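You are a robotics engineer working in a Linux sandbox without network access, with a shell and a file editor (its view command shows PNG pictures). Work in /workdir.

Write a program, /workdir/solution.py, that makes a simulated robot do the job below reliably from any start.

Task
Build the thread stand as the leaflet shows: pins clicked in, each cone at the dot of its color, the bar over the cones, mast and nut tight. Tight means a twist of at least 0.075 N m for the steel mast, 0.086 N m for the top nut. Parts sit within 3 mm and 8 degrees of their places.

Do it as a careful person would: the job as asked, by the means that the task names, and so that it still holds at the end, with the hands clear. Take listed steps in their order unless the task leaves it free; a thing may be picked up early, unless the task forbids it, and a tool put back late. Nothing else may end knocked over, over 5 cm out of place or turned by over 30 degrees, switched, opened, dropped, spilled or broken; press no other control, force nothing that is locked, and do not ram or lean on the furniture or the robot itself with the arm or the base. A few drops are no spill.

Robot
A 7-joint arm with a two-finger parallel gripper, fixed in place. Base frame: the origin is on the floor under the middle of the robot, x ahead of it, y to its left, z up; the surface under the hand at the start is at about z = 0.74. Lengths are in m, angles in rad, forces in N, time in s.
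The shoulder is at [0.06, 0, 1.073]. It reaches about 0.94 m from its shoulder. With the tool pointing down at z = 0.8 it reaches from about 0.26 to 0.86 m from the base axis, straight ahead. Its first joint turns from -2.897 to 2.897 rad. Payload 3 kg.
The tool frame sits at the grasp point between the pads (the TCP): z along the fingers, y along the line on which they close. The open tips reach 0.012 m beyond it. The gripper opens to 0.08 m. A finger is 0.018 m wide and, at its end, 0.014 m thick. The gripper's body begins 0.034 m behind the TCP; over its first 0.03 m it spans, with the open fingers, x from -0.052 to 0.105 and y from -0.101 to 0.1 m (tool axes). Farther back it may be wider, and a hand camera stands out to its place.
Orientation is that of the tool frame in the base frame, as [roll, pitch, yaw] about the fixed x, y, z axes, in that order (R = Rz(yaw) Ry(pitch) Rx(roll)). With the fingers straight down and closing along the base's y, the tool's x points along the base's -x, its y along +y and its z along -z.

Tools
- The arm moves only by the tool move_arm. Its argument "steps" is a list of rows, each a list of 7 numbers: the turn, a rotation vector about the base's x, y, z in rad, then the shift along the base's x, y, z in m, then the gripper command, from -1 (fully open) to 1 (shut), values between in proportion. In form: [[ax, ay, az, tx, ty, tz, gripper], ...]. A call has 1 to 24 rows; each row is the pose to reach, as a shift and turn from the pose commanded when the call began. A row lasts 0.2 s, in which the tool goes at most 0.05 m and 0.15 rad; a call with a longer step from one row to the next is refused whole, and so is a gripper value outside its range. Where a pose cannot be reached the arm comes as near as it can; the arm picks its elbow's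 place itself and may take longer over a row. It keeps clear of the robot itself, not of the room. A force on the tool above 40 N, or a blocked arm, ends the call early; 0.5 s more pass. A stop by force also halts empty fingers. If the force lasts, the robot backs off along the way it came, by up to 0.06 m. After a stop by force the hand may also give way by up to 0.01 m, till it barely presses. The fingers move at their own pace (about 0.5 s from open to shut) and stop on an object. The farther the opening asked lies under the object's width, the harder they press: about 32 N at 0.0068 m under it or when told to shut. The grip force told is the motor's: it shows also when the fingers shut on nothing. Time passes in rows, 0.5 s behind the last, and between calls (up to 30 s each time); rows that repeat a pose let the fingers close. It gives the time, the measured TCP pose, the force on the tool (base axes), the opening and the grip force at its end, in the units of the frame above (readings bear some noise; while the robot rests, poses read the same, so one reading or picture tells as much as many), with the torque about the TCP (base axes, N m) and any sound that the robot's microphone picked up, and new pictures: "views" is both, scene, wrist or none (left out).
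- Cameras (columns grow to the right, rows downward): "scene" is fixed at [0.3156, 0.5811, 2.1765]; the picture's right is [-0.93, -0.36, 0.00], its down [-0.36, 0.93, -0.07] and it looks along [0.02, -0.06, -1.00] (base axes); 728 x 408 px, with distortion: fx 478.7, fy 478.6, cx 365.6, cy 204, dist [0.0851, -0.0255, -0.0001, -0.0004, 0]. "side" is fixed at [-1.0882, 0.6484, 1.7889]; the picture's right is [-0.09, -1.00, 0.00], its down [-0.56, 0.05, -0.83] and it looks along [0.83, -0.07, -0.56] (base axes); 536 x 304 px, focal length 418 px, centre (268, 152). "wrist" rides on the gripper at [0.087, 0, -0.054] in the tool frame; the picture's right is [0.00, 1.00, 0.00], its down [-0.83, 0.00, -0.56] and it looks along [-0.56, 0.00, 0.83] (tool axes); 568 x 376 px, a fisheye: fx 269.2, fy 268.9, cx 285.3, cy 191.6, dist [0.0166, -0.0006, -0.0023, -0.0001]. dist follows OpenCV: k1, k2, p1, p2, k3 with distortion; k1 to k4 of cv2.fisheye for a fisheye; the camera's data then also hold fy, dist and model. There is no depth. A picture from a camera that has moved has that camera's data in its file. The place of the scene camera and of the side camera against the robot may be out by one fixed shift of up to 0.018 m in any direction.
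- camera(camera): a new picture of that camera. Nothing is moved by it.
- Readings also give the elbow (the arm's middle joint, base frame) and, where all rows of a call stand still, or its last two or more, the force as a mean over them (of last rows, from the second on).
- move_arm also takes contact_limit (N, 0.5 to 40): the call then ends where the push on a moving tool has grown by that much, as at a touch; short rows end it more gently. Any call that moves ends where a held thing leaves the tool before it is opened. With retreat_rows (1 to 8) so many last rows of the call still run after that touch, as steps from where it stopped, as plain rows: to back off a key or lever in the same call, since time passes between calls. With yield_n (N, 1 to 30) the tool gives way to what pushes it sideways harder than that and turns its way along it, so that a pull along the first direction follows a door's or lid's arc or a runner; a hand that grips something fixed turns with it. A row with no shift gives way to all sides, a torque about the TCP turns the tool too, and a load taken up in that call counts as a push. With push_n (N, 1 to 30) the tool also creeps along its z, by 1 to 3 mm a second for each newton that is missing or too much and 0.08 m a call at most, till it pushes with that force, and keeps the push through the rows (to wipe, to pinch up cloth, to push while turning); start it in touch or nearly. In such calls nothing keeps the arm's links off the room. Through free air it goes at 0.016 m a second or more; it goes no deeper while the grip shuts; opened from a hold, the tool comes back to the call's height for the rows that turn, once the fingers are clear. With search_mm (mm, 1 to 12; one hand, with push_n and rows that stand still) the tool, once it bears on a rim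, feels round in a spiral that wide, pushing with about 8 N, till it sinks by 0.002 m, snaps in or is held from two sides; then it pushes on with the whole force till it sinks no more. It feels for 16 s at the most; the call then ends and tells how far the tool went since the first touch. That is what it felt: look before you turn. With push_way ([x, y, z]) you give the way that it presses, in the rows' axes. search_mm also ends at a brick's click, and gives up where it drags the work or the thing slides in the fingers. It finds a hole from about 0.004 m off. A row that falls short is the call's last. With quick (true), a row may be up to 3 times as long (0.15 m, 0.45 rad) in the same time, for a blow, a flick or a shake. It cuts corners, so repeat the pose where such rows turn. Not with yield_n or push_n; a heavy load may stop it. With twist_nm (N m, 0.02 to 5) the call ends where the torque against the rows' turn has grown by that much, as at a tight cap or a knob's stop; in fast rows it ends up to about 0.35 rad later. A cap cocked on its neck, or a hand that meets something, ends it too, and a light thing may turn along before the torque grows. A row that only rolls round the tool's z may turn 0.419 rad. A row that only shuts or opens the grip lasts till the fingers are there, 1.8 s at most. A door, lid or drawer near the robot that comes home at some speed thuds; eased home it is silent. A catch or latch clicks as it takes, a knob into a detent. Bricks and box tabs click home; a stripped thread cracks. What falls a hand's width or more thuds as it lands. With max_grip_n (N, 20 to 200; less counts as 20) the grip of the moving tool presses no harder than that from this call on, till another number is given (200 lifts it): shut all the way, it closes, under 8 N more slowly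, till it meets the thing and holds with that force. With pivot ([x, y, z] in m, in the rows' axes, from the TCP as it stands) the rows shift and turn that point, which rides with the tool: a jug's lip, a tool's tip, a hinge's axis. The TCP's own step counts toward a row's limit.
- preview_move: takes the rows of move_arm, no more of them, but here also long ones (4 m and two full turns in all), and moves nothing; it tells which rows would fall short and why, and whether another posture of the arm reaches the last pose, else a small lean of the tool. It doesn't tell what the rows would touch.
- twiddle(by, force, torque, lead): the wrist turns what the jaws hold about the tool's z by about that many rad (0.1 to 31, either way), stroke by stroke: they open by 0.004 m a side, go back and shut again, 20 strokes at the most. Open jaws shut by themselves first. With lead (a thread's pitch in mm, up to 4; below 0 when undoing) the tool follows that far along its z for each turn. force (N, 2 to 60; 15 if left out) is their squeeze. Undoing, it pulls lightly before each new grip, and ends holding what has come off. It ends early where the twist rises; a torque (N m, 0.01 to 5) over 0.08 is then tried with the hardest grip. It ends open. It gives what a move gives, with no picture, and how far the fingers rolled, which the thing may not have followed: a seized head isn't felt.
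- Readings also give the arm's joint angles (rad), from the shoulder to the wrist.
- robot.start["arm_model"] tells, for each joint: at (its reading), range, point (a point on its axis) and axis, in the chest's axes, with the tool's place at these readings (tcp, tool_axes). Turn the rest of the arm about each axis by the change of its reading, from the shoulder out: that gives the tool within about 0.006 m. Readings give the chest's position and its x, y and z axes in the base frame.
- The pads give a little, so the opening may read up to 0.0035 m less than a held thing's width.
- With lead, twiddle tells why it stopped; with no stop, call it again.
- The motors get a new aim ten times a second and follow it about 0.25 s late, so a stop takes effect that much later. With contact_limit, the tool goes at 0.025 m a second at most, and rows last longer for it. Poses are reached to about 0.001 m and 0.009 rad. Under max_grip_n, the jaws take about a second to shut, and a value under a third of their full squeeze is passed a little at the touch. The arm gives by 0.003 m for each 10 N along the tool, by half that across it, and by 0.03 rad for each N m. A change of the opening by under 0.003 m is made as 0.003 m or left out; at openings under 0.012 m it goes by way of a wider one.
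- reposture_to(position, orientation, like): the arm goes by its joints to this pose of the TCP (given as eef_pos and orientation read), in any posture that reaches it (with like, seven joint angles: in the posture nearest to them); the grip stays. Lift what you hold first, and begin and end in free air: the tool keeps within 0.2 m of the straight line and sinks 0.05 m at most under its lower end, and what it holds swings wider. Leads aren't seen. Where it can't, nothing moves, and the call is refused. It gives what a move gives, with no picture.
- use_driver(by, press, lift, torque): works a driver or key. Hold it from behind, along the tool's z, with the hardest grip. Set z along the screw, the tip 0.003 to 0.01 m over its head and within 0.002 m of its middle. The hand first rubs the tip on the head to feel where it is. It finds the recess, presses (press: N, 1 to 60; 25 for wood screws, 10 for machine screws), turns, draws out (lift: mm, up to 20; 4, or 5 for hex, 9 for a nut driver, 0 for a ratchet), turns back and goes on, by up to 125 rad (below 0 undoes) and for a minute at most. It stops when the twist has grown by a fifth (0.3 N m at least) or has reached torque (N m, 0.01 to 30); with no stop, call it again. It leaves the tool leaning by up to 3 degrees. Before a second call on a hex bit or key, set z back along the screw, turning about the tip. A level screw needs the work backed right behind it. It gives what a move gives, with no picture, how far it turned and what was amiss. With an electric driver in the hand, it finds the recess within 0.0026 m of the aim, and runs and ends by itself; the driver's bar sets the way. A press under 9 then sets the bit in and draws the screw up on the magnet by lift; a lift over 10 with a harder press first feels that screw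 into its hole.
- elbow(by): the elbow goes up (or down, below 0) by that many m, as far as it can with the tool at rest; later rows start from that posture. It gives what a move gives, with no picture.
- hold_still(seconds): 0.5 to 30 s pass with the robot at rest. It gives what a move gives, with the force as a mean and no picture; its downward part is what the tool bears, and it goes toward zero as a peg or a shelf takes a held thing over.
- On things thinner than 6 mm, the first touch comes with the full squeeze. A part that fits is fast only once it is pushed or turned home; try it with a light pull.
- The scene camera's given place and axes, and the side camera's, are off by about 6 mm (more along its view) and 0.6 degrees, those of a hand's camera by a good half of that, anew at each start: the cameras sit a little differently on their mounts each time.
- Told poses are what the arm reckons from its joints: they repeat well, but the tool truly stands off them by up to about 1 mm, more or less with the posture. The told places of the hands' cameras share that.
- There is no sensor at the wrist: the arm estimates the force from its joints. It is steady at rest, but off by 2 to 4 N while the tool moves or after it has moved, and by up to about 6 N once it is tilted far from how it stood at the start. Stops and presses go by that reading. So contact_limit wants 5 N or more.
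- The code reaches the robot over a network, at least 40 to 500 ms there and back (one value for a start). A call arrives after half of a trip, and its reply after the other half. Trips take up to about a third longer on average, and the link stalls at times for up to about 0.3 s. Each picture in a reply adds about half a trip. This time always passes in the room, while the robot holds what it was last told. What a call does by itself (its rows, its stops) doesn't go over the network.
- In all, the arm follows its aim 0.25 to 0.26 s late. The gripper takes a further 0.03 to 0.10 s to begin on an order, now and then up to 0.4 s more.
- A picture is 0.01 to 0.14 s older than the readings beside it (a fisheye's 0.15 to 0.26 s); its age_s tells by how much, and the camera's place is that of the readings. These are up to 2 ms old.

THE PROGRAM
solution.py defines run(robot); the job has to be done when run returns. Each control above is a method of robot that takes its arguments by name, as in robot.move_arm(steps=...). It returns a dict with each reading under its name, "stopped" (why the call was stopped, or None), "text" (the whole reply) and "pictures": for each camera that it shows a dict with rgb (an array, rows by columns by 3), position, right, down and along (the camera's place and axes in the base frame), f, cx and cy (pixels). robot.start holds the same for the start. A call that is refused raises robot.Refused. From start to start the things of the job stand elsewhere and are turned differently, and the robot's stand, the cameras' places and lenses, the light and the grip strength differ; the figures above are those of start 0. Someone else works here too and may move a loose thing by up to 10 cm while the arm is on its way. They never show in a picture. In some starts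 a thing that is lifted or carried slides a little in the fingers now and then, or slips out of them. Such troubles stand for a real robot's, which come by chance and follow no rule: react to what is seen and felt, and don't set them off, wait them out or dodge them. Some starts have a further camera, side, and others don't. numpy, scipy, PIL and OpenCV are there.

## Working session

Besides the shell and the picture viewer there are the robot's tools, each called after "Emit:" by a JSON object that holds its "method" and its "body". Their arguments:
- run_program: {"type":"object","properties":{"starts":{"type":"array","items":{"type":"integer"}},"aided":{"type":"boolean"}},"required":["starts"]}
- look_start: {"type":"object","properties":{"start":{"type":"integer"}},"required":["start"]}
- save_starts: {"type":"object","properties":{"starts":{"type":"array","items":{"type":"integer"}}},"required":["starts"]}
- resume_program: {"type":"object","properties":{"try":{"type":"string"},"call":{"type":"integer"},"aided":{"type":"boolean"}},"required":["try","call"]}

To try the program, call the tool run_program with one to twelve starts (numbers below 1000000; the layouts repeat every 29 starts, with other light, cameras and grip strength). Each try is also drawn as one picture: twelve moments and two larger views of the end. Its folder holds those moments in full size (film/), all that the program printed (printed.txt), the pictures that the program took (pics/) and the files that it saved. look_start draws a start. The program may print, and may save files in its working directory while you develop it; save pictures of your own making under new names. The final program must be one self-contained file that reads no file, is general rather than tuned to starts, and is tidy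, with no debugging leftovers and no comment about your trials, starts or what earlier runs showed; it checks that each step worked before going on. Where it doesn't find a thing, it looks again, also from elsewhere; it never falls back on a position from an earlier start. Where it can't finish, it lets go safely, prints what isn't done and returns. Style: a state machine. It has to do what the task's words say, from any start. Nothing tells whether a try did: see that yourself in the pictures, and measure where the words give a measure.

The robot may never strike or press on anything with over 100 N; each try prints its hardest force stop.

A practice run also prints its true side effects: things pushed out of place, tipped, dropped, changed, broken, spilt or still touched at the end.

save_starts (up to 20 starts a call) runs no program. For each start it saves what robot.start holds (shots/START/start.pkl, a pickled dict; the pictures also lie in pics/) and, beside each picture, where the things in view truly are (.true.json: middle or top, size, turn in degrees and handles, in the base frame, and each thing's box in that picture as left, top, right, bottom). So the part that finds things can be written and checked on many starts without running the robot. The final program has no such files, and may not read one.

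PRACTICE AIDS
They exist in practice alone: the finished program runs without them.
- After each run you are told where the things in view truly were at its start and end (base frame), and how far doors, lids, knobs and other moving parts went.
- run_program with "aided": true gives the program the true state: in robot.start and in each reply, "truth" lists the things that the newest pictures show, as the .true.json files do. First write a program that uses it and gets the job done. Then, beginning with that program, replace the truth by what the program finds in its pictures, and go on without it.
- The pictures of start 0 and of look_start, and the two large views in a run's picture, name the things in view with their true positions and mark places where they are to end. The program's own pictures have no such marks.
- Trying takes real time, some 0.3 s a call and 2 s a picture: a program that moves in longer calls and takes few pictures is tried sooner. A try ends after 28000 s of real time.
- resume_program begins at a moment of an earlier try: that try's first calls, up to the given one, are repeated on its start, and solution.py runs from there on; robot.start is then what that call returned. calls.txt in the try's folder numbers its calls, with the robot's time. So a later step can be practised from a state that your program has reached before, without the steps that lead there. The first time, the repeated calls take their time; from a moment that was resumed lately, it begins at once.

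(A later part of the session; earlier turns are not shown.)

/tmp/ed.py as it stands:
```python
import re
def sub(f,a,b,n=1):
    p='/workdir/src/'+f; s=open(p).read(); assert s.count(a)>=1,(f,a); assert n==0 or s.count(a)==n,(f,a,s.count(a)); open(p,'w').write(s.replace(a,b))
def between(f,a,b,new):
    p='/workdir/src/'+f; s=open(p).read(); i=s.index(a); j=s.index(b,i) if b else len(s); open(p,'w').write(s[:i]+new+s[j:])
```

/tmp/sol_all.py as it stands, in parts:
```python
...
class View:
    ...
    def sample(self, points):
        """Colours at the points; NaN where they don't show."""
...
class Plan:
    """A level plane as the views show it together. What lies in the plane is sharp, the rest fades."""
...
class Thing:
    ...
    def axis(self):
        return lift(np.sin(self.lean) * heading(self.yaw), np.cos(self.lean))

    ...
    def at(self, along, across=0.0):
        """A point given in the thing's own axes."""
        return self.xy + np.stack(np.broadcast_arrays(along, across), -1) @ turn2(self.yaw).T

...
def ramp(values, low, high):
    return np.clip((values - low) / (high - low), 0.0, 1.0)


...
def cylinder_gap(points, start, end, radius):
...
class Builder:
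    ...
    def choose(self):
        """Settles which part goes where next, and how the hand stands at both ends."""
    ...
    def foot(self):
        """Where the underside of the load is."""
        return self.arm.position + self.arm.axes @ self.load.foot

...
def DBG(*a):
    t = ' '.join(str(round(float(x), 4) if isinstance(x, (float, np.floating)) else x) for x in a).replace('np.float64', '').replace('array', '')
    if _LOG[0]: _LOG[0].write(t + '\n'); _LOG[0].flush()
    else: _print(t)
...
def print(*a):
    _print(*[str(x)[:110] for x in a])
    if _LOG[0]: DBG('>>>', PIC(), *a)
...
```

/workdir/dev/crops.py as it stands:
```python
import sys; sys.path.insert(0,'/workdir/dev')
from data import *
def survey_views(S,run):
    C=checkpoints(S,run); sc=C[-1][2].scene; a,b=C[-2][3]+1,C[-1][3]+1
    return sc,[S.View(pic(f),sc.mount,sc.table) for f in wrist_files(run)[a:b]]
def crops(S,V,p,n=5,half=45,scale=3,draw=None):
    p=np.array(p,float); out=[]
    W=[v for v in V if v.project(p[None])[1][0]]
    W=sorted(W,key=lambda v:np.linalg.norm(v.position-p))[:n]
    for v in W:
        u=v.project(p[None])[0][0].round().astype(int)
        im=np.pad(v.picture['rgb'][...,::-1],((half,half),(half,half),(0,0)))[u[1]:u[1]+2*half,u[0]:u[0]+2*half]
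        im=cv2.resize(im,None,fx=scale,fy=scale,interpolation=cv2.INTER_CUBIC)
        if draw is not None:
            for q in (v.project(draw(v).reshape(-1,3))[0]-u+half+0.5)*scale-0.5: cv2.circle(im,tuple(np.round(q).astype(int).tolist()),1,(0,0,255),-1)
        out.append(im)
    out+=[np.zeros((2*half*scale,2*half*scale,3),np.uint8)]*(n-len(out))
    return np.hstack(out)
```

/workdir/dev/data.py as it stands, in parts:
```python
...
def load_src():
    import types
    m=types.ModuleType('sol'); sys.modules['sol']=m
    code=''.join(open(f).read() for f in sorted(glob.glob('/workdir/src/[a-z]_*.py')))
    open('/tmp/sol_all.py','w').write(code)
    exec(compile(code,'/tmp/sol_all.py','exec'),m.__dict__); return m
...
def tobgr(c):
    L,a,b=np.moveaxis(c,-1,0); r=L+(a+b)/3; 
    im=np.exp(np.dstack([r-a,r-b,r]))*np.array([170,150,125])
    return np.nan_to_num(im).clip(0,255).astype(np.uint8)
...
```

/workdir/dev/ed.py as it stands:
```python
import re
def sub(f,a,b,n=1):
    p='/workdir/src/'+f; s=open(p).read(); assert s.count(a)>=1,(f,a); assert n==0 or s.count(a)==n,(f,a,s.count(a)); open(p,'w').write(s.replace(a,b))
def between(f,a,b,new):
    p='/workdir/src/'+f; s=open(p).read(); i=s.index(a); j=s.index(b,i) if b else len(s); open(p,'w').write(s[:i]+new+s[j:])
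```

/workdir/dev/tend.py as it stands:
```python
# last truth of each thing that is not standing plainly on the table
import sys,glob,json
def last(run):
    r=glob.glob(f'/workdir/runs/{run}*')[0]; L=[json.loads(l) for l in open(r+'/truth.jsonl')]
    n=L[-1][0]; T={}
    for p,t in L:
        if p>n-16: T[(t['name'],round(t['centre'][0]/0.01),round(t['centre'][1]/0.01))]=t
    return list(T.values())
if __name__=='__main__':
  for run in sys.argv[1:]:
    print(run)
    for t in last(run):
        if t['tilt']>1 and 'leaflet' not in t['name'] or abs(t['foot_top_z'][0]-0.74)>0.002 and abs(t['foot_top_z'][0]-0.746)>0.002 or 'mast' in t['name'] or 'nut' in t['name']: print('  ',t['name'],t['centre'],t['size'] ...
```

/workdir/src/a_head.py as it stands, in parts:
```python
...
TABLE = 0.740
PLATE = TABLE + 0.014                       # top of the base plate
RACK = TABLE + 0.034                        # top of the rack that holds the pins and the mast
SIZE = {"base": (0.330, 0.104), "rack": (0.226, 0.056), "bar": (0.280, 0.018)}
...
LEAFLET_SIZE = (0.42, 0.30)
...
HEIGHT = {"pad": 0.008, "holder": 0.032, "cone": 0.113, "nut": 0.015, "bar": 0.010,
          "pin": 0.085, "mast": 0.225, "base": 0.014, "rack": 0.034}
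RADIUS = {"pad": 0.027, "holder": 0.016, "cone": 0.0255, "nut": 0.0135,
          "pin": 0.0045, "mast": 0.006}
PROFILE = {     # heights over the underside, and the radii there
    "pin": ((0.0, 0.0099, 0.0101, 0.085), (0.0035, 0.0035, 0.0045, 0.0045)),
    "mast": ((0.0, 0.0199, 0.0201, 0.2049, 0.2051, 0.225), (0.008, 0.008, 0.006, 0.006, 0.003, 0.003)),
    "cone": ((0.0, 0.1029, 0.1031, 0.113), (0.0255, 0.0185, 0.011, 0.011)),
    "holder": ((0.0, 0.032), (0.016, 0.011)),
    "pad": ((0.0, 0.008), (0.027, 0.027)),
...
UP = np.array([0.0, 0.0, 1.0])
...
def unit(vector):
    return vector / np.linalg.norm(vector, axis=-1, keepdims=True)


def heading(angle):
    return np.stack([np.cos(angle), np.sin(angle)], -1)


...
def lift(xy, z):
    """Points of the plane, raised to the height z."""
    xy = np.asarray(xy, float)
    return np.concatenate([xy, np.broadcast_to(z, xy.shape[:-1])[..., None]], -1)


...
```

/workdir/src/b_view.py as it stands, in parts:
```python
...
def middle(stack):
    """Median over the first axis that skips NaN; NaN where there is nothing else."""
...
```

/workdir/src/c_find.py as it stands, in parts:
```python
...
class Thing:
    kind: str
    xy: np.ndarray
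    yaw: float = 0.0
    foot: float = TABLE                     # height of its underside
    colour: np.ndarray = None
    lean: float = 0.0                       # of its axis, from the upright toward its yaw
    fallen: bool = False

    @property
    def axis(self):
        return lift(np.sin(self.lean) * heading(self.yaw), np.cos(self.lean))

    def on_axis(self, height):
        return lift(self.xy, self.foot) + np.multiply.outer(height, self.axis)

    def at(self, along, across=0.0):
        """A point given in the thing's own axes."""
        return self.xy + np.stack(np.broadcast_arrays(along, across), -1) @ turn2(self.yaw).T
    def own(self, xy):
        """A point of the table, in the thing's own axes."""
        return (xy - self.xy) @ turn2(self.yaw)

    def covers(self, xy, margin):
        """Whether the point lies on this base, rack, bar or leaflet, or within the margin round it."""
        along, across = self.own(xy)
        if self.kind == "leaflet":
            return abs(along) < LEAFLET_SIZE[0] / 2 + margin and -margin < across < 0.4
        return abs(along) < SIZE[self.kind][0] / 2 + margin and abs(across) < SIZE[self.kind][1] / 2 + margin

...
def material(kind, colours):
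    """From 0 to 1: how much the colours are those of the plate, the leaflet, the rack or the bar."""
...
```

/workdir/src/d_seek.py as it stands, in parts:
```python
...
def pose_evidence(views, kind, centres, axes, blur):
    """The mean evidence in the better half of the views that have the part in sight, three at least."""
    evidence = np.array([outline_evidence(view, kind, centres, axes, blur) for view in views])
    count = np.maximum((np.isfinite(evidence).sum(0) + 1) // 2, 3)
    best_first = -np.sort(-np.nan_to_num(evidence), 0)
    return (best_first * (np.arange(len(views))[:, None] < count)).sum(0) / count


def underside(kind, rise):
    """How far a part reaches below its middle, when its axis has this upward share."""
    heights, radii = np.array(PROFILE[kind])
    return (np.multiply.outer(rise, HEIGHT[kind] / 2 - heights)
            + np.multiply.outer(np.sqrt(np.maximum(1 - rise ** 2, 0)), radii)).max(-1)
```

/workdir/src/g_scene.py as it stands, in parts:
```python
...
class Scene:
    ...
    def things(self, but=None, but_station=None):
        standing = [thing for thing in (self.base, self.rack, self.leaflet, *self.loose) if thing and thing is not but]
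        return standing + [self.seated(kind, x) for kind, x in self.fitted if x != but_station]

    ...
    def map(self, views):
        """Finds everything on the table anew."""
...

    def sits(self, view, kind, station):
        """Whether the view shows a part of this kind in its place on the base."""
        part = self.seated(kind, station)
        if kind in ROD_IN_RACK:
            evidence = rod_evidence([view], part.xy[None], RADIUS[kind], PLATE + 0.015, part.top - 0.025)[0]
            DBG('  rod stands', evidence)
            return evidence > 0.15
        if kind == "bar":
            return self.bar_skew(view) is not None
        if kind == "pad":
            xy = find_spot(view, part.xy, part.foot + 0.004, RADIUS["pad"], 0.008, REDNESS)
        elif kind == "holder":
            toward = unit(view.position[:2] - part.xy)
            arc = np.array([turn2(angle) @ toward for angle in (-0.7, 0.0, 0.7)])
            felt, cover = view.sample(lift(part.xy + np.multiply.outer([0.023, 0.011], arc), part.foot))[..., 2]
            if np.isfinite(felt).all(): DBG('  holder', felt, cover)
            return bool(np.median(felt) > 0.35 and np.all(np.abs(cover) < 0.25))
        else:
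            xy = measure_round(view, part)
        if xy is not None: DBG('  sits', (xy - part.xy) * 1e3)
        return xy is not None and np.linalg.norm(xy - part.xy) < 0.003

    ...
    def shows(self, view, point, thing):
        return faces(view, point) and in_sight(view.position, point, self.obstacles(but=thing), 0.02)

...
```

View /workdir/v/a.png

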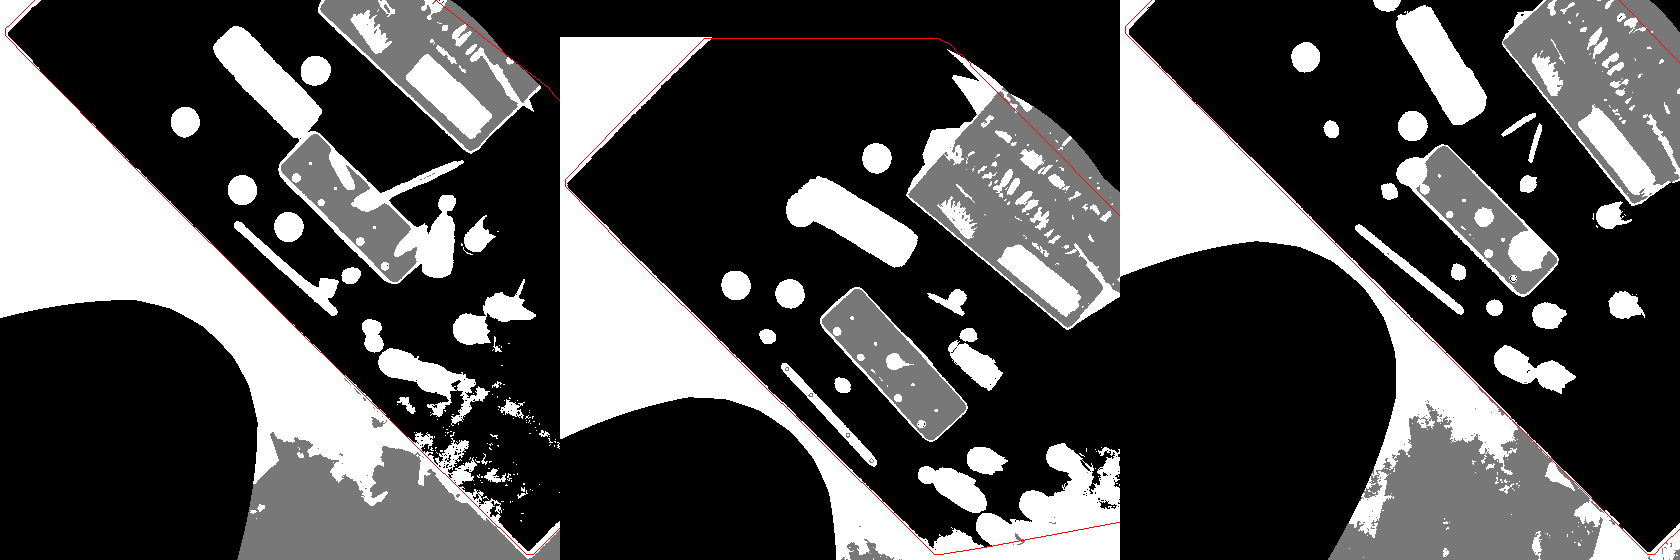

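```bash
cd /workdir && cat >> src/d_seek.py <<'E'


def resting_poses(kind, places, count, random):
    """Some poses (middles, axes) in which a part could have come to rest at the places."""
    heights, radii = PROFILE[kind]
    lying = np.pi / 2 + np.arctan2(radii[0] - np.interp(0.85 * heights[-1], heights, radii), 0.85 * heights[-1])
    leans = [np.full(count, lying), random.normal(lying, 0.25, count), random.uniform(0, np.pi, count), np.zeros(count)]
    leans = np.choose(random.choice(4, count, p=[0.45, 0.25, 0.2, 0.1]), leans)
    axes = lift(np.sin(leans)[:, None] * heading(random.uniform(-np.pi, np.pi, count)), np.cos(leans))
    return random.choice(places, count) + np.outer(underside(kind, axes[:, 2]), UP), axes


def fit_outline(views, kind, centres, axes, allowed, random):
    """Breeds the poses that match the views best. Gives pairs (evidence, thing), one for each place, the best first."""
    for blur, kept, spread in ((0.0025, 150, 0.004), (0.0025, 100, 0.003), (0.002, 60, 0.002), (0.0015, 40, 0.002),
                               (0.001, 30, 0.001), (0.0, 20, 0.001), (0.0, 20, 0.0005), (0.0, 20, 0.0003), (0.0, 20, 0.0)):
        free = allowed(centres) & (centres[:, 2] - underside(kind, axes[:, 2]) > TABLE - 0.002)
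        centres, axes = centres[free], axes[free]
        evidence = np.concatenate([pose_evidence(views, kind, centres[first:first + 5000], axes[first:first + 5000], blur)
                                   for first in range(0, len(centres), 5000)])
        chosen = []
        for index in np.argsort(-evidence)[:2000]:
            rivals = [other for other in chosen if np.linalg.norm(centres[other] - centres[index]) < 0.02]
            if len(chosen) < kept and sum(axes[other] @ axes[index] > 0 for other in rivals) < (kept // 10 if spread else 1):
                chosen.append(index)
        if not spread:
            break
        noise = random.normal(size=(2, len(chosen), 3000 // kept, 3)) * random.uniform(0, spread, (len(chosen), 3000 // kept, 1))
        noise[:, :, 0] = 0.0
        centres, axes = centres[chosen, None], axes[chosen, None]
        centres = (centres + noise[0] + noise[0, ..., :1] * axes * HEIGHT[kind] / 0.04).reshape(-1, 3)
        axes = unit(axes + noise[1] / max(HEIGHT[kind] / 2, RADIUS[kind]))
        axes[:, 1::10] *= -1
        axes = axes.reshape(-1, 3)
    found = []
    for index in chosen:
        foot, (x, y, z) = centres[index] - HEIGHT[kind] / 2 * axes[index], axes[index]
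        found.append((evidence[index], Thing(kind, foot[:2], np.arctan2(y, x), foot[2], lean=np.arccos(z), fallen=True)))
    return found
E
python3 - <<'E'
import sys; sys.path.insert(0,'dev')
from ed import *
sub('g_scene.py','''    def sits(self, view, kind, station):''','''    def vacant(self, points):
        """For each point, whether it is over the table and no known part stands there."""
        free = np.array([cv2.pointPolygonTest(self.outline, xy.tolist(), True) > 0.005 for xy in points[:, :2]], bool)
        for thing in self.things():
            if thing.kind == "leaflet":
                free &= ~thing.covers(points[:, :2], 0.0)
            elif thing.kind == "bar":
                free &= ~thing.covers(points[:, :2], 0.0) | (np.abs(points[:, 2] - thing.foot) > 0.015)
            elif thing.kind in PROFILE:
                free &= cylinder_gap(points, *thing.on_axis([-0.005, HEIGHT[thing.kind]]), RADIUS[thing.kind]) > 0.001
        return free

    def strange_places(self, views):
        """Points of the table, the plate and the rack that don't have the colour they should."""
        places = []
        for floor in (TABLE, PLATE, RACK):
            plan = Plan(views, floor + 0.005)
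            points = lift(plan.corner + plan.cell * np.argwhere(plan.seen)[:, ::-1], floor)
            colours = plan.colours[plan.seen]
            usual = {TABLE: np.abs(colours[:, 1:]).max(1) < 0.09,
                     PLATE: np.all(np.abs(colours - self.white) < [0.25, 0.08, 0.08], 1),
                     RACK: material("rack", colours) > 0.5}[floor]
            places.append(points[~usual & (self.floor(points[:, :2]) == floor)])
        places = np.concatenate(places)
        return places[self.vacant(places + 0.005 * UP)]

    def floor(self, xy, margin=0.0):
        """The height of what a part would stand on there."""
        on_rack = self.rack.covers(xy, margin) if self.rack else False
        return np.where(on_rack, RACK, np.where(self.base.covers(xy, margin), PLATE, TABLE))

    def sits(self, view, kind, station):''')
between('c_find.py','        along, across = self.own(xy)','    @property\n    def top','''        along, across = self.own(xy).T
        if self.kind == "leaflet":
            return (np.abs(along) < LEAFLET_SIZE[0] / 2 + margin) & (-margin < across) & (across < 0.4)
        return (np.abs(along) < SIZE[self.kind][0] / 2 + margin) & (np.abs(across) < SIZE[self.kind][1] / 2 + margin)

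''')
E
cat > dev/seek2.py <<'E'
import sys,time; sys.path.insert(0,'/workdir/dev')
from crops import *
from tend import last
S=load_src()
for run in sys.argv[1:] or ('032_start10','032_start14','032_start15'):
    sc,V=survey_views(S,run); 
    for t in sc.things(): t.lean=0; t.fallen=False
    pl=sc.strange_places(V); print(run,len(pl))
    T=[t for t in last(run) if t['tilt']>1 and 'leaflet' not in t['name'] or t['foot_top_z'][0]>0.75]
    for kind in ('mast','pin','holder','cone','pad'):
        t0=time.time(); rng=np.random.default_rng(0)
        F=S.fit_outline(V,kind,*S.resting_poses(kind,pl,30000,rng),sc.vacant,rng)
        print(' ',kind,'%.0fs'%(time.time()-t0),[(t['centre'],t['yaw']+90,t['tilt']) for t in T if t['name'].endswith(kind)])
        for e,t in F[:5]: print('      %.2f'%e,t.on_axis(S.HEIGHT[kind]/2).round(3).tolist(),'yaw %.0f lean %.0f'%(np.degrees(t.yaw),np.degrees(t.lean)))
E
python3 dev/seek2.py
```

```text
032_start10 16337
  mast 15s []
      0.59 [0.642, 0.502, 0.755] yaw 25 lean 95
      0.54 [0.34, 0.664, 0.752] yaw 134 lean 92
      0.53 [0.625, 0.495, 0.759] yaw -155 lean 84
      0.52 [0.34, 0.663, 0.753] yaw -45 lean 89
      0.50 [0.486, 0.41, 0.75] yaw -43 lean 91
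  pin 14s [([0.498, 0.525, 0.759], 119.0, 90), ([0.632, 0.385, 0.758], 48.0, 90)]
      0.64 [0.849, 0.261, 0.789] yaw 171 lean 14
      0.64 [0.264, 0.784, 0.773] yaw 85 lean 122
      0.64 [0.264, 0.784, 0.773] yaw -95 lean 57
      0.63 [0.849, 0.26, 0.788] yaw -12 lean 166
      0.62 [0.304, 0.791, 0.776] yaw 114 lean 144
  holder 10s [([0.47, 0.294, 0.753], 82.0, 99)]
      0.69 [0.47, 0.293, 0.756] yaw -98 lean 95
      0.64 [0.551, 0.19, 0.757] yaw -9 lean 165
      0.59 [0.56, 0.183, 0.76] yaw -170 lean 14
      0.57 [0.293, 0.79, 0.767] yaw -40 lean 70
      0.55 [0.471, 0.294, 0.755] yaw 63 lean 91
  cone 14s [([0.694, 0.377, 0.762], 239.0, 95)]
      0.53 [0.651, 0.124, 0.807] yaw -20 lean 53
      0.52 [0.631, 0.126, 0.766] yaw -28 lean 98
      0.51 [0.852, 0.237, 0.763] yaw -31 lean 98
      0.51 [0.365, 0.406, 0.8] yaw -158 lean 28
      0.50 [0.628, 0.134, 0.768] yaw 157 lean 96
  pad 8s []
      0.68 [0.683, 0.326, 0.768] yaw 73 lean 95
      0.68 [0.683, 0.326, 0.768] yaw -107 lean 85
      0.61 [0.194, 0.605, 0.77] yaw 123 lean 80
      0.61 [0.194, 0.604, 0.771] yaw -58 lean 99
      0.57 [0.681, 0.405, 0.767] yaw -42 lean 87
032_start14 20593
  mast 15s []
      0.54 [0.449, 0.338, 0.865] yaw 85 lean 2
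      0.53 [0.431, 0.269, 0.748] yaw 132 lean 90
      0.53 [0.41, 0.29, 0.751] yaw -46 lean 94
      0.53 [0.428, 0.271, 0.75] yaw -46 lean 93
      0.52 [0.415, 0.286, 0.75] yaw 131 lean 90
  pin 14s [([0.554, 0.458, 0.745], -30.0, 90), ([0.498, 0.364, 0.745], -48.0, 90)]
      0.69 [0.555, 0.457, 0.746] yaw -29 lean 92
      0.68 [0.554, 0.456, 0.747] yaw 152 lean 87
      0.65 [0.78, 0.049, 0.782] yaw 155 lean 41
      0.65 [0.756, 0.062, 0.792] yaw 175 lean 12
      0.65 [0.782, 0.049, 0.781] yaw -26 lean 139
  holder 12s []
      0.55 [0.309, 0.659, 0.791] yaw -53 lean 55
      0.52 [0.3, 0.69, 0.758] yaw 88 lean 166
      0.52 [0.302, 0.619, 0.764] yaw -53 lean 54
      0.52 [0.298, 0.618, 0.768] yaw 112 lean 117
      0.51 [0.504, 0.123, 0.76] yaw 130 lean 74
  cone 15s [([0.606, 0.335, 0.762], 148.0, 95)]
      0.67 [0.606, 0.334, 0.764] yaw 140 lean 93
      0.64 [0.76, 0.041, 0.769] yaw -21 lean 95
      0.56 [0.777, 0.035, 0.76] yaw -22 lean 94
      0.56 [0.815, 0.141, 0.778] yaw -13 lean 79
      0.55 [0.707, 0.064, 0.811] yaw 132 lean 7
  pad 9s [([0.259, 0.637, 0.763], 227.0, 50)]
      0.65 [0.259, 0.632, 0.77] yaw 43 lean 137
      0.65 [0.259, 0.633, 0.769] yaw -136 lean 43
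      0.63 [0.648, 0.3, 0.766] yaw -41 lean 84
      0.63 [0.648, 0.3, 0.766] yaw 139 lean 96
      0.59 [0.261, 0.643, 0.752] yaw -108 lean 20
032_start15 11365
  mast 19s []
      0.51 [0.413, 0.326, 0.751] yaw 135 lean 89
      0.50 [0.505, 0.316, 0.871] yaw -169 lean 0
      0.49 [0.388, 0.606, 0.75] yaw 117 lean 93
      0.48 [0.482, 0.259, 0.748] yaw -43 lean 91
      0.48 [0.465, 0.274, 0.75] yaw -45 lean 89
  pin 17s [([0.577, 0.51, 0.745], 33.0, 90), ([0.612, 0.473, 0.745], 74.0, 90)]
      0.63 [0.593, 0.262, 0.817] yaw -118 lean 7
      0.63 [0.594, 0.261, 0.824] yaw 38 lean 171
      0.61 [0.617, 0.256, 0.804] yaw -147 lean 9
      0.61 [0.617, 0.256, 0.805] yaw 21 lean 170
      0.61 [0.582, 0.035, 0.785] yaw 179 lean 9
  holder 12s []
      0.65 [0.521, 0.146, 0.765] yaw 151 lean 28
      0.60 [0.375, 0.7, 0.786] yaw -113 lean 57
      0.60 [0.38, 0.719, 0.772] yaw 76 lean 126
      0.60 [0.524, 0.144, 0.762] yaw -34 lean 137
      0.59 [0.378, 0.716, 0.774] yaw -111 lean 63
  cone 18s [([0.591, 0.243, 0.81], 246.0, 0)]
      0.66 [0.593, 0.243, 0.812] yaw 178 lean 2
      0.59 [0.579, 0.245, 0.829] yaw 165 lean 8
      0.53 [0.74, 0.43, 0.8] yaw -178 lean 27
      0.51 [0.605, 0.243, 0.795] yaw 124 lean 2
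      0.51 [0.591, 0.242, 0.795] yaw -100 lean 178
  pad 11s [([0.361, 0.413, 0.756], 145.0, 29)]
      0.68 [0.358, 0.413, 0.759] yaw 148 lean 36
      0.68 [0.358, 0.413, 0.759] yaw -32 lean 144
      0.56 [0.596, 0.242, 0.76] yaw 132 lean 175
      0.56 [0.596, 0.242, 0.76] yaw -49 lean 5
      0.53 [0.402, 0.44, 0.767] yaw 137 lean 84
```

```bash
cd /workdir && cat > dev/col1.py <<'E'
import sys,time; sys.path.insert(0,'/workdir/dev')
from crops import *
S=load_src()
def stat(name,V,c,yaw,half,lean=90):
    ax=S.Thing('pin',np.zeros(2),np.radians(yaw),lean=np.radians(lean)).axis
    P=np.array(c)+np.linspace(-half,half,15)[:,None]*ax
    C=np.concatenate([v.sample(P) for v in V]); C=C[np.isfinite(C[:,0])]
    print('%-14s'%name,*[np.percentile(C[:,i],[10,50,90]).round(2) for i in range(3)])
sc,V=survey_views(S,'032_start10'); print(sc.white)
stat('pin plate',V,[0.498,0.525,0.759],119,0.035); stat('pin plate',V,[0.632,0.385,0.758],48,0.035); stat('mast',V,[0.642,0.502,0.755],25,0.09,95)
stat('holder',V,[0.47,0.294,0.753],82,0.01); stat('green',V,[0.694,0.377,0.762],239,0.04)
stat('plate',V,[*sc.base.at(0,0.03),0.754],-45,0.15); stat('plate edge',V,[*sc.base.at(0,-0.052),0.747],-45,0.15)
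sc,V=survey_views(S,'032_start14'); print(sc.white)
stat('pin table',V,[0.554,0.458,0.745],-30,0.035); stat('mast up',V,[0.448,0.335,0.87],0,0.09,0); stat('pad',V,[0.259,0.637,0.763],137,0.02); stat('blue',V,[0.606,0.335,0.762],148,0.04)
stat('plate',V,[*sc.base.at(0,0.03),0.754],-48,0.15); stat('plate edge',V,[*sc.base.at(0,-0.052),0.747],-48,0.15)
stat('rack',V,[*sc.rack.xy,0.755],np.degrees(sc.rack.yaw),0.1);stat('nut',V,[0.515,0.112,0.748],0,0.008)
sc,V=survey_views(S,'032_start15'); print(sc.white)
stat('pin table',V,[0.577,0.51,0.745],33,0.035); stat('pin table',V,[0.612,0.473,0.745],74,0.035); stat('mast up',V,[0.505,0.317,0.87],0,0.09,0); stat('yellow',V,[0.591,0.243,0.80],0,0.03,0)
stat('plate edge',V,[*sc.base.at(0,-0.052),0.747],-45,0.15); stat('bar',V,[0.359,0.217,0.745],-39,0.1)
for t in sc.loose:
    if t.kind=='cone': print(t.colour+sc.white)
E
python3 dev/col1.py
```

```text
[0.45 0.34 0.15]
pin plate      [-0.31 -0.04  0.31] [0.27 0.31 0.36] [0.13 0.13 0.14]
pin plate      [-0.36 -0.03  0.26] [0.25 0.29 0.33] [0.09 0.12 0.13]
mast           [-0.19  0.26  0.44] [0.22 0.24 0.27] [0.09 0.11 0.12]
holder         [0.02 0.22 0.29] [0.2  0.2  0.21] [0.1  0.11 0.11]
green          [-1.19 -0.91 -0.49] [0.1  0.13 0.18] [-0.59 -0.49 -0.16]
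plate          [-0.2   0.31  0.43] [0.31 0.35 0.41] [0.13 0.15 0.17]
plate edge     [-0.33 -0.11  0.21] [0.3  0.35 0.37] [0.14 0.15 0.16]
[0.46 0.38 0.17]
pin table      [-0.16  0.3   0.56] [0.24 0.28 0.32] [0.11 0.14 0.17]
mast up        [-0.39 -0.19 -0.05] [0.2  0.29 0.42] [0.09 0.12 0.17]
pad            [-1.6  -0.62 -0.19] [0.58 0.74 0.83] [0.53 0.75 0.88]
blue           [-0.87 -0.74 -0.56] [-0.96 -0.91 -0.58] [-0.25 -0.22 -0.08]
plate          [0.35 0.4  0.47] [0.36 0.38 0.39] [0.17 0.17 0.18]
plate edge     [-0.33 -0.09  0.19] [0.25 0.32 0.36] [0.11 0.14 0.16]
rack           [-0.4  -0.06  0.09] [0.73 0.78 0.85] [0.29 0.32 0.37]
nut            [-1.33 -0.59 -0.44] [0.48 0.53 0.59] [0.49 0.56 0.7 ]
[0.41 0.25 0.12]
pin table      [-0.27  0.05  0.3 ] [0.16 0.19 0.25] [0.08 0.1  0.11]
pin table      [-0.56 -0.25  0.1 ] [0.18 0.21 0.25] [0.07 0.09 0.11]
mast up        [-0.42 -0.23 -0.08] [0.18 0.28 0.39] [0.07 0.11 0.15]
yellow         [-0.66 -0.15 -0.01] [1.12 1.22 1.42] [0.2  0.25 0.37]
plate edge     [-0.35 -0.11  0.11] [0.25 0.29 0.33] [0.11 0.12 0.14]
bar            [-1.21 -0.97 -0.  ] [0.17 0.2  0.22] [0.09 0.11 0.14]
[-0.98  1.2   1.08]
[-1.05  0.1  -0.47]
[-0.46  0.68  0.78]
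[-1.44  0.18  0.1 ]
[-0.82 -0.73 -0.16]
```

```bash
cd /workdir && python3 - <<'E'
import sys; sys.path.insert(0,'dev')
from ed import *
between('b_view.py','        grid = pixels.reshape(-1, pixels.shape[-2], 2)','        colours[~shows]','''        grid = np.resize(pixels.astype(np.float32), (shows.size // 256 + 1, 256, 2))
        colours = cv2.remap(self.colours, grid, None, cv2.INTER_LINEAR)
        colours = colours.reshape(-1, 3)[:shows.size].reshape(*shows.shape, 3)
''')
between('g_scene.py','    def vacant(self, points):','    def floor(self','''    def vacant(self, points):
        """For each point, whether no known thing is there."""
        free = points[:, 2] > self.floor(points[:, :2], 0.001)
        for thing in self.things():
            if thing.kind in PROFILE:
                ends = thing.on_axis([0.0, HEIGHT[thing.kind]])
                free &= cylinder_gap(points, *ends, RADIUS[thing.kind]) > 0.002
            elif thing.kind in ("leaflet", "bar"):
                height = 1.0 if thing.kind == "leaflet" else HEIGHT["bar"]
                free &= ~thing.covers(points[:, :2], 0.001) | (np.abs(points[:, 2] - thing.foot - height / 2) > height / 2 + 0.002)
        return free

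    def bare(self, view, points):
        """Through which of the points the view shows the bare table or plate, and which it shows at all."""
        colours, rays = view.sample(points), points - view.position
        behind = view.position[:2] + rays[:, :2] * (PLATE - view.position[2]) / rays[:, 2:]
        plate = self.base.covers(behind, 0.0) & np.all(np.abs(colours - self.white) < [0.15, 0.06, 0.06], 1)
        return plate | (np.abs(colours[:, 1:]).max(1) < 0.07), np.isfinite(colours[:, 0])

    def unexplained(self, views):
        """Points over the table that are filled in nearly all views, but by no known thing; and their colours."""
        low, high = self.outline.min((0, 1)), self.outline.max((0, 1))
        places = np.dstack(np.meshgrid(*map(np.arange, low, high, [0.003] * 2))).reshape(-1, 2)
        places = places[[cv2.pointPolygonTest(self.outline, xy, True) > 0.01 for xy in places.tolist()]]
        points = np.concatenate([lift(places, z) for z in np.arange(TABLE + 0.0045, TABLE + 0.08, 0.0045)])
        votes = np.zeros((2, len(points)))
        for view in views:
            votes += self.bare(view, points)
            points, votes = points[votes[0] < 3], votes[:, votes[0] < 3]
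        points = points[(votes[1] >= 3) & (votes[0] <= 0.25 * votes[1]) & self.vacant(points)]
        return points, middle(np.array([view.sample(points) for view in views]))

''')
E
cat > dev/seek1.py <<'E'
import sys,time; sys.path.insert(0,'/workdir/dev')
from crops import *
S=load_src()
ims=[]
for run in ('032_start10','032_start14','032_start15'):
    sc,V=survey_views(S,run); t0=time.time()
    for t in sc.things(): t.lean=0; t.fallen=False
    P,C=sc.unexplained(V); print(len(P),time.time()-t0)
    im=np.full((300,300,3),(60,40,20),np.uint8); ij=((P[:,:2]-sc.base.xy)/0.003+150).astype(int); ok=(ij>=0).all(1)&(ij<300).all(1)
    im[ij[ok,1],ij[ok,0]]=tobgr(C[None,ok])[0]
    ims.append(cv2.resize(im[::-1],None,fx=2,fy=2,interpolation=0))
cv2.imwrite('v/a.png',np.hstack(ims))
E
python3 dev/seek1.py
```

```text
312717 6.324507713317871
210592 5.606071949005127
115136 6.242794990539551
```

View /workdir/v/a.png

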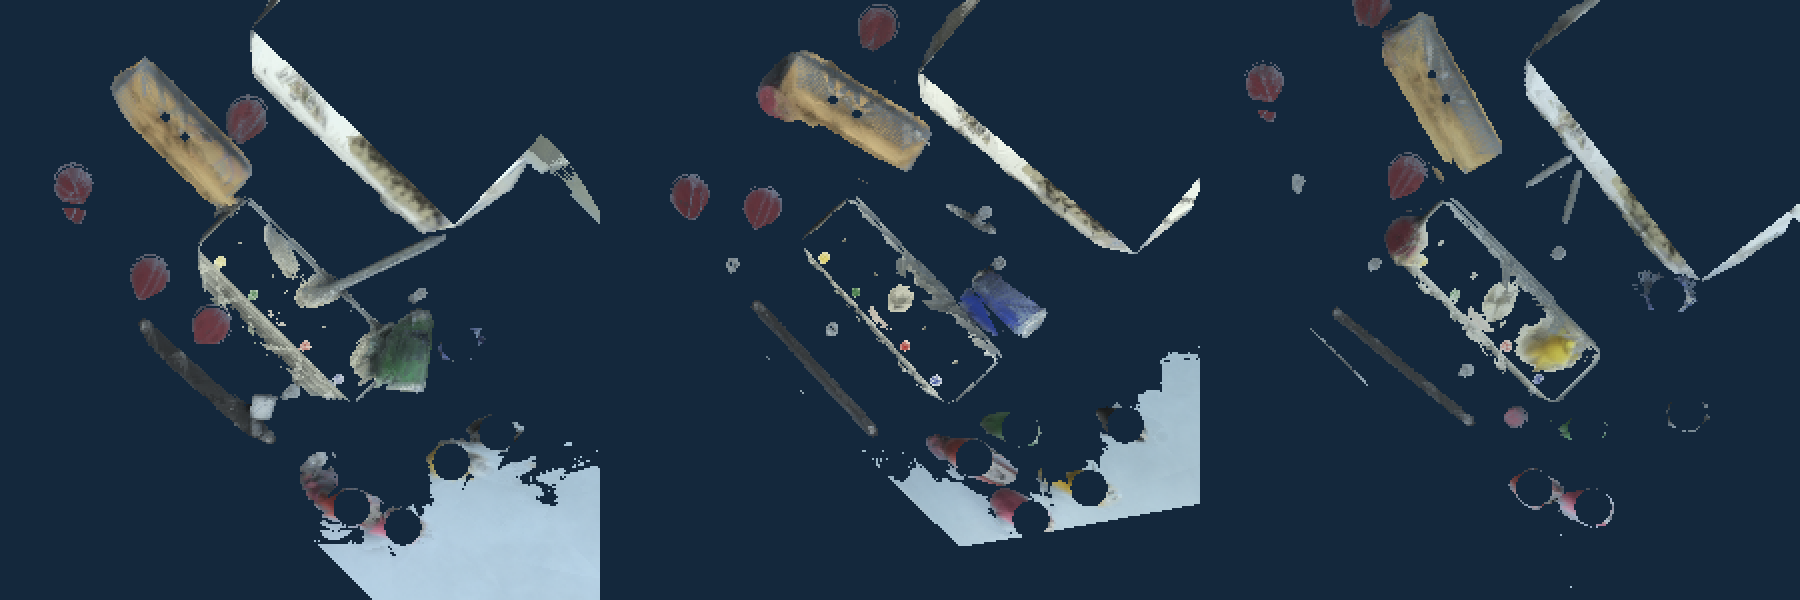

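```bash
cd /workdir && cat > src/d_seek.py <<'E'

# ---------------------------------------------------------------- parts that have fallen

def tinted(part, colours):
    """From 0 to 1: how much the colours are those of the part."""
    light, warmth, redness = np.moveaxis(colours, -1, 0)
    if part.kind == "cone":
        return ramp(np.linalg.norm((colours - part.colour) * [0.3, 1, 1], axis=-1), 0.6, 0.4)
    if part.kind in ("pad", "nut"):
        return ramp(redness, 0.25, 0.45) * ramp(warmth - redness, 0.35, 0.2)
    return ramp(light, -1.1, -0.8) * ramp(warmth, 0.05, 0.12) * ramp(warmth, 0.6, 0.45) * ramp(np.abs(redness - 0.1), 0.2, 0.12)


def outline(kind, centres, axes, camera):
    """Points round a part's outline as the camera would see it, and the way outward at each.

    First come pairs along the sides, then two pairs where the sides would run on, then the two ends.
    """
    length = HEIGHT[kind]
    heights = np.r_[np.linspace(0.002, length - 0.002, 5 + int(min(length, 0.11) / 0.012)), -0.015, length + 0.015]
    across = unit(np.cross(axes, centres - camera))
    points, normals = [], []
    for height, side in itertools.product(heights, (-1, 1)):
        radius = np.interp(np.clip(height, 0.12 * length, 0.88 * length) if height % length != height else height, *PROFILE[kind])
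        points.append(centres + (height - length / 2) * axes + side * radius * across)
        normals.append(side * across)
    for end, radius in ((-1, PROFILE[kind][1][0]), (1, PROFILE[kind][1][-1])):
        hub = centres + end * length / 2 * axes
        ray = unit(hub - camera)
        along = (axes * ray).sum(-1, keepdims=True)
        for cosine, sine in heading(np.array([0.5, 1.05, np.pi / 2, np.pi - 1.05, np.pi - 0.5])):
            points.append(hub + radius * (cosine * across - end * np.sign(along) * sine * np.cross(across, axes)))
            normals.append(unit(np.abs(along) * cosine * across + end * sine * unit(axes - along * ray)))
    return np.array(points), np.array(normals)


def outline_evidence(view, part, centres, axes, blur):
    """How well the view shows the part in each of the poses, from 0 to 1; NaN where it is out of sight."""
    points, normals = outline(part.kind, centres, axes, view.position)
    reach = np.maximum(blur, 0.005 * np.linalg.norm(points - view.position, axis=-1, keepdims=True))
    inner, outer, beyond = view.sample(points + np.multiply.outer([-1, 1, 3], reach * normals))
    step, slope = (np.tanh(np.linalg.norm((outer - other) * [1, 2, 1], axis=-1) / 0.4) for other in (inner, beyond))
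    edge = step - 0.6 * slope
    shown, edge = np.isfinite(edge).mean(0), np.nan_to_num(edge)
    own, running_on = np.r_[edge[:-14], edge[-10:]], np.maximum(edge[-14:-10], 0)
    core = view.sample(centres + np.multiply.outer(np.linspace(-0.3, 0.3, 5) * HEIGHT[part.kind], axes))
    tint = np.nan_to_num(tinted(part, core), nan=0.5).mean(0)
    return np.where(shown > 0.6, tint * (own.mean(0) / np.maximum(shown, 0.8) - 0.5 * running_on.mean(0)), np.nan)


def pose_evidence(views, part, centres, axes, blur):
    """The mean evidence in the better half of the views that have the part in sight, three at least."""
    evidence = np.array([outline_evidence(view, part, centres, axes, blur) for view in views])
    count = np.maximum((np.isfinite(evidence).sum(0) + 1) // 2, 3)
    best_first = -np.sort(-np.nan_to_num(evidence), 0)
    return (best_first * (np.arange(len(views))[:, None] < count)).sum(0) / count


def underside(kind, rise):
    """How far a part reaches below its middle, when its axis has this upward share."""
    heights, radii = np.array(PROFILE[kind])
    return (np.multiply.outer(rise, HEIGHT[kind] / 2 - heights)
            + np.multiply.outer(np.sqrt(np.maximum(1 - rise ** 2, 0)), radii)).max(-1)


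def blobs(plan, part):
    """Places in a plan that have the part's colour and stand out from what is round them."""
    around = (cv2.medianBlur(np.clip(100 * plan.colours + 128, 0, 255).astype(np.uint8), 51) - 128.0) / 100
    standing_out = np.linalg.norm((plan.colours - around) * [0.4, 1, 1], axis=-1) > 0.12
    return plan.corner + plan.cell * np.argwhere(plan.seen & standing_out & (tinted(part, plan.colours) > 0.5))[:, ::-1]


def resting_poses(kind, places, count, random):
    """Some poses (middles, axes) in which a part could have come to rest at the places."""
    heights, radii = PROFILE[kind]
    lying = np.pi / 2 + np.arctan2(radii[0] - np.interp(0.85 * heights[-1], heights, radii), 0.85 * heights[-1])
    leans = [np.full(count, lying), random.normal(lying, 0.25, count), random.uniform(0, np.pi, count), np.zeros(count)]
    leans = np.choose(random.choice(4, count, p=[0.45, 0.25, 0.2, 0.1]), leans)
    axes = lift(np.sin(leans)[:, None] * heading(random.uniform(-np.pi, np.pi, count)), np.cos(leans))
    return random.choice(places, count) + np.outer(underside(kind, axes[:, 2]), UP), axes


def fit_outline(views, part, centres, axes, allowed, random):
    """Breeds the poses that match the views best. Gives pairs (evidence, part), one for each place, the best first."""
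    kind = part.kind
    for blur, kept, spread in ((0.0025, 150, 0.004), (0.0025, 100, 0.003), (0.002, 60, 0.002), (0.0015, 40, 0.002),
                               (0.001, 30, 0.001), (0.0, 20, 0.001), (0.0, 20, 0.0005), (0.0, 20, 0.0003), (0.0, 20, 0.0)):
        free = allowed(centres) & (centres[:, 2] - underside(kind, axes[:, 2]) > TABLE - 0.002)
        centres, axes = centres[free], axes[free]
        evidence = np.concatenate([pose_evidence(views, part, centres[first:first + 5000], axes[first:first + 5000], blur)
                                   for first in range(0, len(centres), 5000)])
        chosen = []
        for index in np.argsort(-evidence)[:2000]:
            rivals = (np.linalg.norm(centres[chosen] - centres[index], axis=1) < 0.02) & (axes[chosen] @ axes[index] > 0)
            if len(chosen) < kept and rivals.sum() < (kept // 10 if spread else 1):
                chosen.append(index)
        if not spread:
            break
        noise = random.normal(size=(2, len(chosen), 3000 // kept, 3)) * random.uniform(0, spread, (len(chosen), 3000 // kept, 1))
        noise[:, :, 0] = 0.0
        centres, axes = centres[chosen, None], axes[chosen, None]
        centres = (centres + noise[0] + noise[0, ..., :1] * axes * HEIGHT[kind] / 0.04).reshape(-1, 3)
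        axes = unit(axes + noise[1] / max(HEIGHT[kind] / 2, RADIUS[kind]))
        axes[:, 1::10] *= -1
        axes = axes.reshape(-1, 3)
    found = []
    for index in chosen:
        foot, (x, y, z) = centres[index] - HEIGHT[kind] / 2 * axes[index], axes[index]
        found.append((evidence[index], replace(part, xy=foot[:2], foot=foot[2], yaw=np.arctan2(y, x), lean=np.arccos(z))))
    return found
E
python3 - <<'E'
import sys; sys.path.insert(0,'dev')
from ed import *
between('g_scene.py','    def bare(self, view, points):','    def floor(self','''    def seek(self, views, part):
        """Pairs (evidence, part) for the poses in which a missing part seems to lie, the likeliest first."""
        places = []
        for floor in (TABLE, PLATE, RACK):
            xy = blobs(Plan(views, floor + min(RADIUS[part.kind], 0.01)), part)
            xy = xy[[cv2.pointPolygonTest(self.outline, place, True) > 0.01 for place in xy.tolist()]]
            places.append(lift(xy[self.floor(xy) == floor], floor))
        places = np.concatenate(places)
        places = places[self.vacant(places + 0.005 * UP)]
        DBG('  seek', part.kind, len(places))
        if not len(places):
            return []
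        random = np.random.default_rng(len(places))
        return fit_outline(views, part, *resting_poses(part.kind, places, 20000, random), self.vacant, random)

''')
E
cat > dev/seek2.py <<'E'
import sys,time; sys.path.insert(0,'/workdir/dev')
from crops import *
from tend import last
S=load_src()
COL={'032_start10':[-1.05,0.1,-0.47],'032_start14':[-0.82,-0.8,-0.2],'032_start15':[-0.2,1.2,0.25]}
for run in sys.argv[1:] or ('032_start10','032_start14','032_start15'):
    sc,V=survey_views(S,run); 
    for t in sc.things(): t.lean=0; t.fallen=False
    print(run)
    T=[t for t in last(run) if t['tilt']>1 and 'leaflet' not in t['name'] or t['foot_top_z'][0]>0.75]
    for kind in ('mast','pin','holder','cone','pad'):
        t0=time.time()
        F=sc.seek(V,S.Thing(kind,np.zeros(2),colour=np.array(COL[run]),fallen=True))
        print(' ',kind,'%.0fs'%(time.time()-t0),[(t['centre'],t['yaw']+90,t['tilt']) for t in T if t['name'].endswith(kind)])
        seen=[]
        for e,t in F:
            c=t.on_axis(S.HEIGHT[kind]/2)
            if len(seen)<4 and all(np.linalg.norm(c-o)>0.02 for o in seen): seen.append(c); print('      %.2f'%e,c.round(3).tolist(),'yaw %.0f lean %.0f'%(np.degrees(t.yaw),np.degrees(t.lean)))
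E
python3 dev/seek2.py
```

```text
032_start10
  seek mast 6947
  mast 17s []
      0.54 [0.642, 0.502, 0.755] yaw 25 lean 95
      0.42 [0.337, 0.667, 0.746] yaw -45 lean 90
      0.40 [0.623, 0.494, 0.76] yaw 26 lean 96
      0.40 [0.485, 0.412, 0.749] yaw -43 lean 92
  seek pin 6989
  pin 15s [([0.498, 0.525, 0.759], 119.0, 90), ([0.632, 0.385, 0.758], 48.0, 90)]
      0.47 [0.409, 0.574, 0.755] yaw -137 lean 88
      0.43 [0.721, 0.598, 0.744] yaw -44 lean 91
      0.42 [0.405, 0.496, 0.747] yaw -45 lean 88
      0.42 [0.789, 0.596, 0.748] yaw -139 lean 93
  seek holder 7051
  holder 13s [([0.47, 0.294, 0.753], 82.0, 99)]
      0.65 [0.47, 0.292, 0.757] yaw -100 lean 92
      0.43 [0.671, 0.326, 0.773] yaw 159 lean 164
      0.42 [0.698, 0.327, 0.763] yaw 9 lean 31
      0.38 [0.724, 0.596, 0.755] yaw -21 lean 87
  seek cone 2196
  cone 18s [([0.694, 0.377, 0.762], 239.0, 95)]
      0.49 [0.694, 0.378, 0.764] yaw 79 lean 95
      0.32 [0.672, 0.376, 0.782] yaw 84 lean 92
      0.32 [0.687, 0.393, 0.776] yaw 53 lean 116
      0.29 [0.7, 0.397, 0.761] yaw 73 lean 93
  seek pad 311
  pad 12s []
      0.46 [0.434, 0.698, 0.775] yaw -60 lean 131
      0.44 [0.55, 0.187, 0.765] yaw 36 lean 92
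      0.38 [0.645, 0.117, 0.767] yaw -70 lean 68
      0.36 [0.618, 0.12, 0.769] yaw 83 lean 98
032_start14
  seek mast 5594
  mast 16s []
      0.53 [0.448, 0.334, 0.871] yaw 96 lean 1
      0.47 [0.448, 0.334, 0.891] yaw 74 lean 1
      0.37 [0.365, 0.587, 0.745] yaw 148 lean 91
      0.36 [0.367, 0.345, 0.756] yaw 135 lean 96
  seek pin 5437
  pin 15s [([0.554, 0.458, 0.745], -30.0, 90), ([0.498, 0.364, 0.745], -48.0, 90)]
      0.68 [0.554, 0.457, 0.746] yaw -28 lean 92
      0.51 [0.541, 0.454, 0.761] yaw -27 lean 94
      0.44 [0.498, 0.369, 0.746] yaw 128 lean 94
      0.43 [0.509, 0.646, 0.744] yaw 142 lean 88
  seek holder 5882
  holder 12s []
      0.41 [0.511, 0.203, 0.759] yaw 146 lean 92
      0.39 [0.56, 0.368, 0.765] yaw -131 lean 140
      0.37 [0.683, 0.499, 0.756] yaw -6 lean 98
      0.36 [0.376, 0.34, 0.768] yaw 135 lean 175
  seek cone 908
  cone 14s [([0.606, 0.335, 0.762], 148.0, 95)]
      0.66 [0.606, 0.334, 0.763] yaw 140 lean 94
      0.48 [0.603, 0.32, 0.785] yaw 155 lean 72
      0.37 [0.57, 0.346, 0.783] yaw -9 lean 111
      0.35 [0.622, 0.322, 0.761] yaw 142 lean 93
  seek pad 1095
  pad 11s [([0.259, 0.637, 0.763], 227.0, 50)]
      0.50 [0.259, 0.635, 0.767] yaw 43 lean 131
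      0.49 [0.665, -0.011, 0.767] yaw 115 lean 109
      0.47 [0.274, 0.62, 0.765] yaw 123 lean 74
      0.45 [0.276, 0.647, 0.766] yaw 118 lean 88
032_start15
  seek mast 5355
  mast 20s []
      0.43 [0.504, 0.317, 0.89] yaw -42 lean 1
      0.43 [0.505, 0.317, 0.868] yaw 37 lean 0
      0.36 [0.504, 0.316, 0.911] yaw -71 lean 0
      0.36 [0.429, 0.315, 0.76] yaw 141 lean 85
  seek pin 5332
  pin 18s [([0.577, 0.51, 0.745], 33.0, 90), ([0.612, 0.473, 0.745], 74.0, 90)]
      0.56 [0.577, 0.509, 0.746] yaw 32 lean 91
      0.50 [0.486, 0.577, 0.772] yaw 112 lean 99
      0.50 [0.613, 0.473, 0.745] yaw 74 lean 92
      0.39 [0.416, 0.718, 0.763] yaw -28 lean 113
  seek holder 5439
  holder 15s []
      0.40 [0.375, 0.382, 0.762] yaw -161 lean 85
      0.37 [0.707, 0.462, 0.758] yaw -47 lean 72
      0.36 [0.573, 0.187, 0.762] yaw -54 lean 99
      0.36 [0.723, 0.448, 0.755] yaw 104 lean 89
  seek cone 1301
  cone 20s [([0.591, 0.243, 0.81], 246.0, 0)]
      0.51 [0.585, 0.243, 0.811] yaw -88 lean 0
      0.41 [0.571, 0.247, 0.825] yaw -44 lean 8
      0.38 [0.581, 0.229, 0.826] yaw -9 lean 3
      0.38 [0.597, 0.241, 0.79] yaw 172 lean 84
  seek pad 704
  pad 12s [([0.361, 0.413, 0.756], 145.0, 29)]
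      0.55 [0.36, 0.412, 0.757] yaw 126 lean 29
      0.45 [0.363, 0.399, 0.774] yaw 106 lean 82
      0.41 [0.665, -0.01, 0.765] yaw -61 lean 89
      0.39 [0.372, 0.431, 0.765] yaw -47 lean 69
```

```bash
cd /workdir && cat > dev/seek3.py <<'E'
import sys,time; sys.path.insert(0,'/workdir/dev')
from crops import *
S=load_src()
sc,V=survey_views(S,'032_start10')
for t in sc.things(): t.lean=0; t.fallen=False
part=S.Thing('pin',np.zeros(2)); rows=[]
for c,yaw in (([0.498,0.525,0.7585],119),([0.632,0.385,0.7585],228)):
    ax=S.lift(S.heading(np.radians(yaw)),0.0); rng=np.random.default_rng(0)
    C=np.array(c)+rng.normal(0,0.001,(200,3)); A=np.tile(ax,(200,1))
    e,t=S.fit_outline(V,part,C,A,sc.vacant,rng)[0]; cc=t.on_axis(0.0425); print(e,cc.tolist(),np.degrees([t.yaw,t.lean]))
    for blur in (0.0025,0.001,0):
        print(blur,np.array([S.outline_evidence(v,part,cc[None],t.axis[None],blur)[0] for v in V]))
    rows.append(crops(S,V,c,6,draw=lambda v:S.outline('pin',cc[None],t.axis[None],v.position)[0]))
P=S.Plan(V,0.7585); xy=S.blobs(P,part); im=tobgr(P.colours); ij=np.round((xy-P.corner)/P.cell).astype(int); im[ij[:,1],ij[:,0]]=(0,0,255)
c=((sc.base.xy-P.corner)/P.cell).astype(int); im=cv2.resize(im[c[1]-100:c[1]+100,c[0]-270:c[0]+270][::-1],None,fx=3,fy=3)
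cv2.imwrite('v/a.png',np.vstack(rows+[im]))
E
python3 dev/seek3.py
```

```text
0.3261800043086893 [0.4764908875035612, 0.5685296341964623, 0.7554578474267687] [-62.48  80.92]
0.0025 [0.34 0.3  0.34 0.22 0.28 0.41  nan  nan  nan 0.29 0.17 0.18 0.15 0.18  nan]
0.001 [0.34 0.3  0.34 0.22 0.28 0.41  nan  nan  nan 0.29 0.16 0.17 0.13 0.18  nan]
0 [0.34 0.3  0.34 0.22 0.28 0.41  nan  nan  nan 0.29 0.16 0.17 0.13 0.18  nan]
0.4614365476749353 [0.6335405040272367, 0.3850194800504699, 0.7609763117993088] [46.95 90.64]
0.0025 [ nan 0.2  0.41 0.39 0.57 0.27 0.29  nan 0.36 0.44 0.49 0.43 0.34  nan  nan]
0.001 [ nan 0.2  0.41 0.39 0.57 0.27 0.29  nan 0.36 0.45 0.51 0.43 0.34  nan  nan]
0 [ nan 0.2  0.41 0.39 0.57 0.27 0.29  nan 0.36 0.45 0.51 0.43 0.34  nan  nan]Traceback (most recent call last):
  File "/workdir/dev/seek3.py", line 16, in <module>
    cv2.imwrite('v/a.png',np.vstack(rows+[im]))
                          ~~~~~~~~~^^^^^^^^^^^
    return _nx.concatenate(arrs, 0, dtype=dtype, casting=casting)
           ~~~~~~~~~~~~~~~^^^^^^^^^^^^^^^^^^^^^^^^^^^^^^^^^^^^^^^
ValueError: all the input array dimensions except for the concatenation axis must match exactly, but along dimension 1, the array at index 0 has size 1620 and the array at index 2 has size 1605
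```

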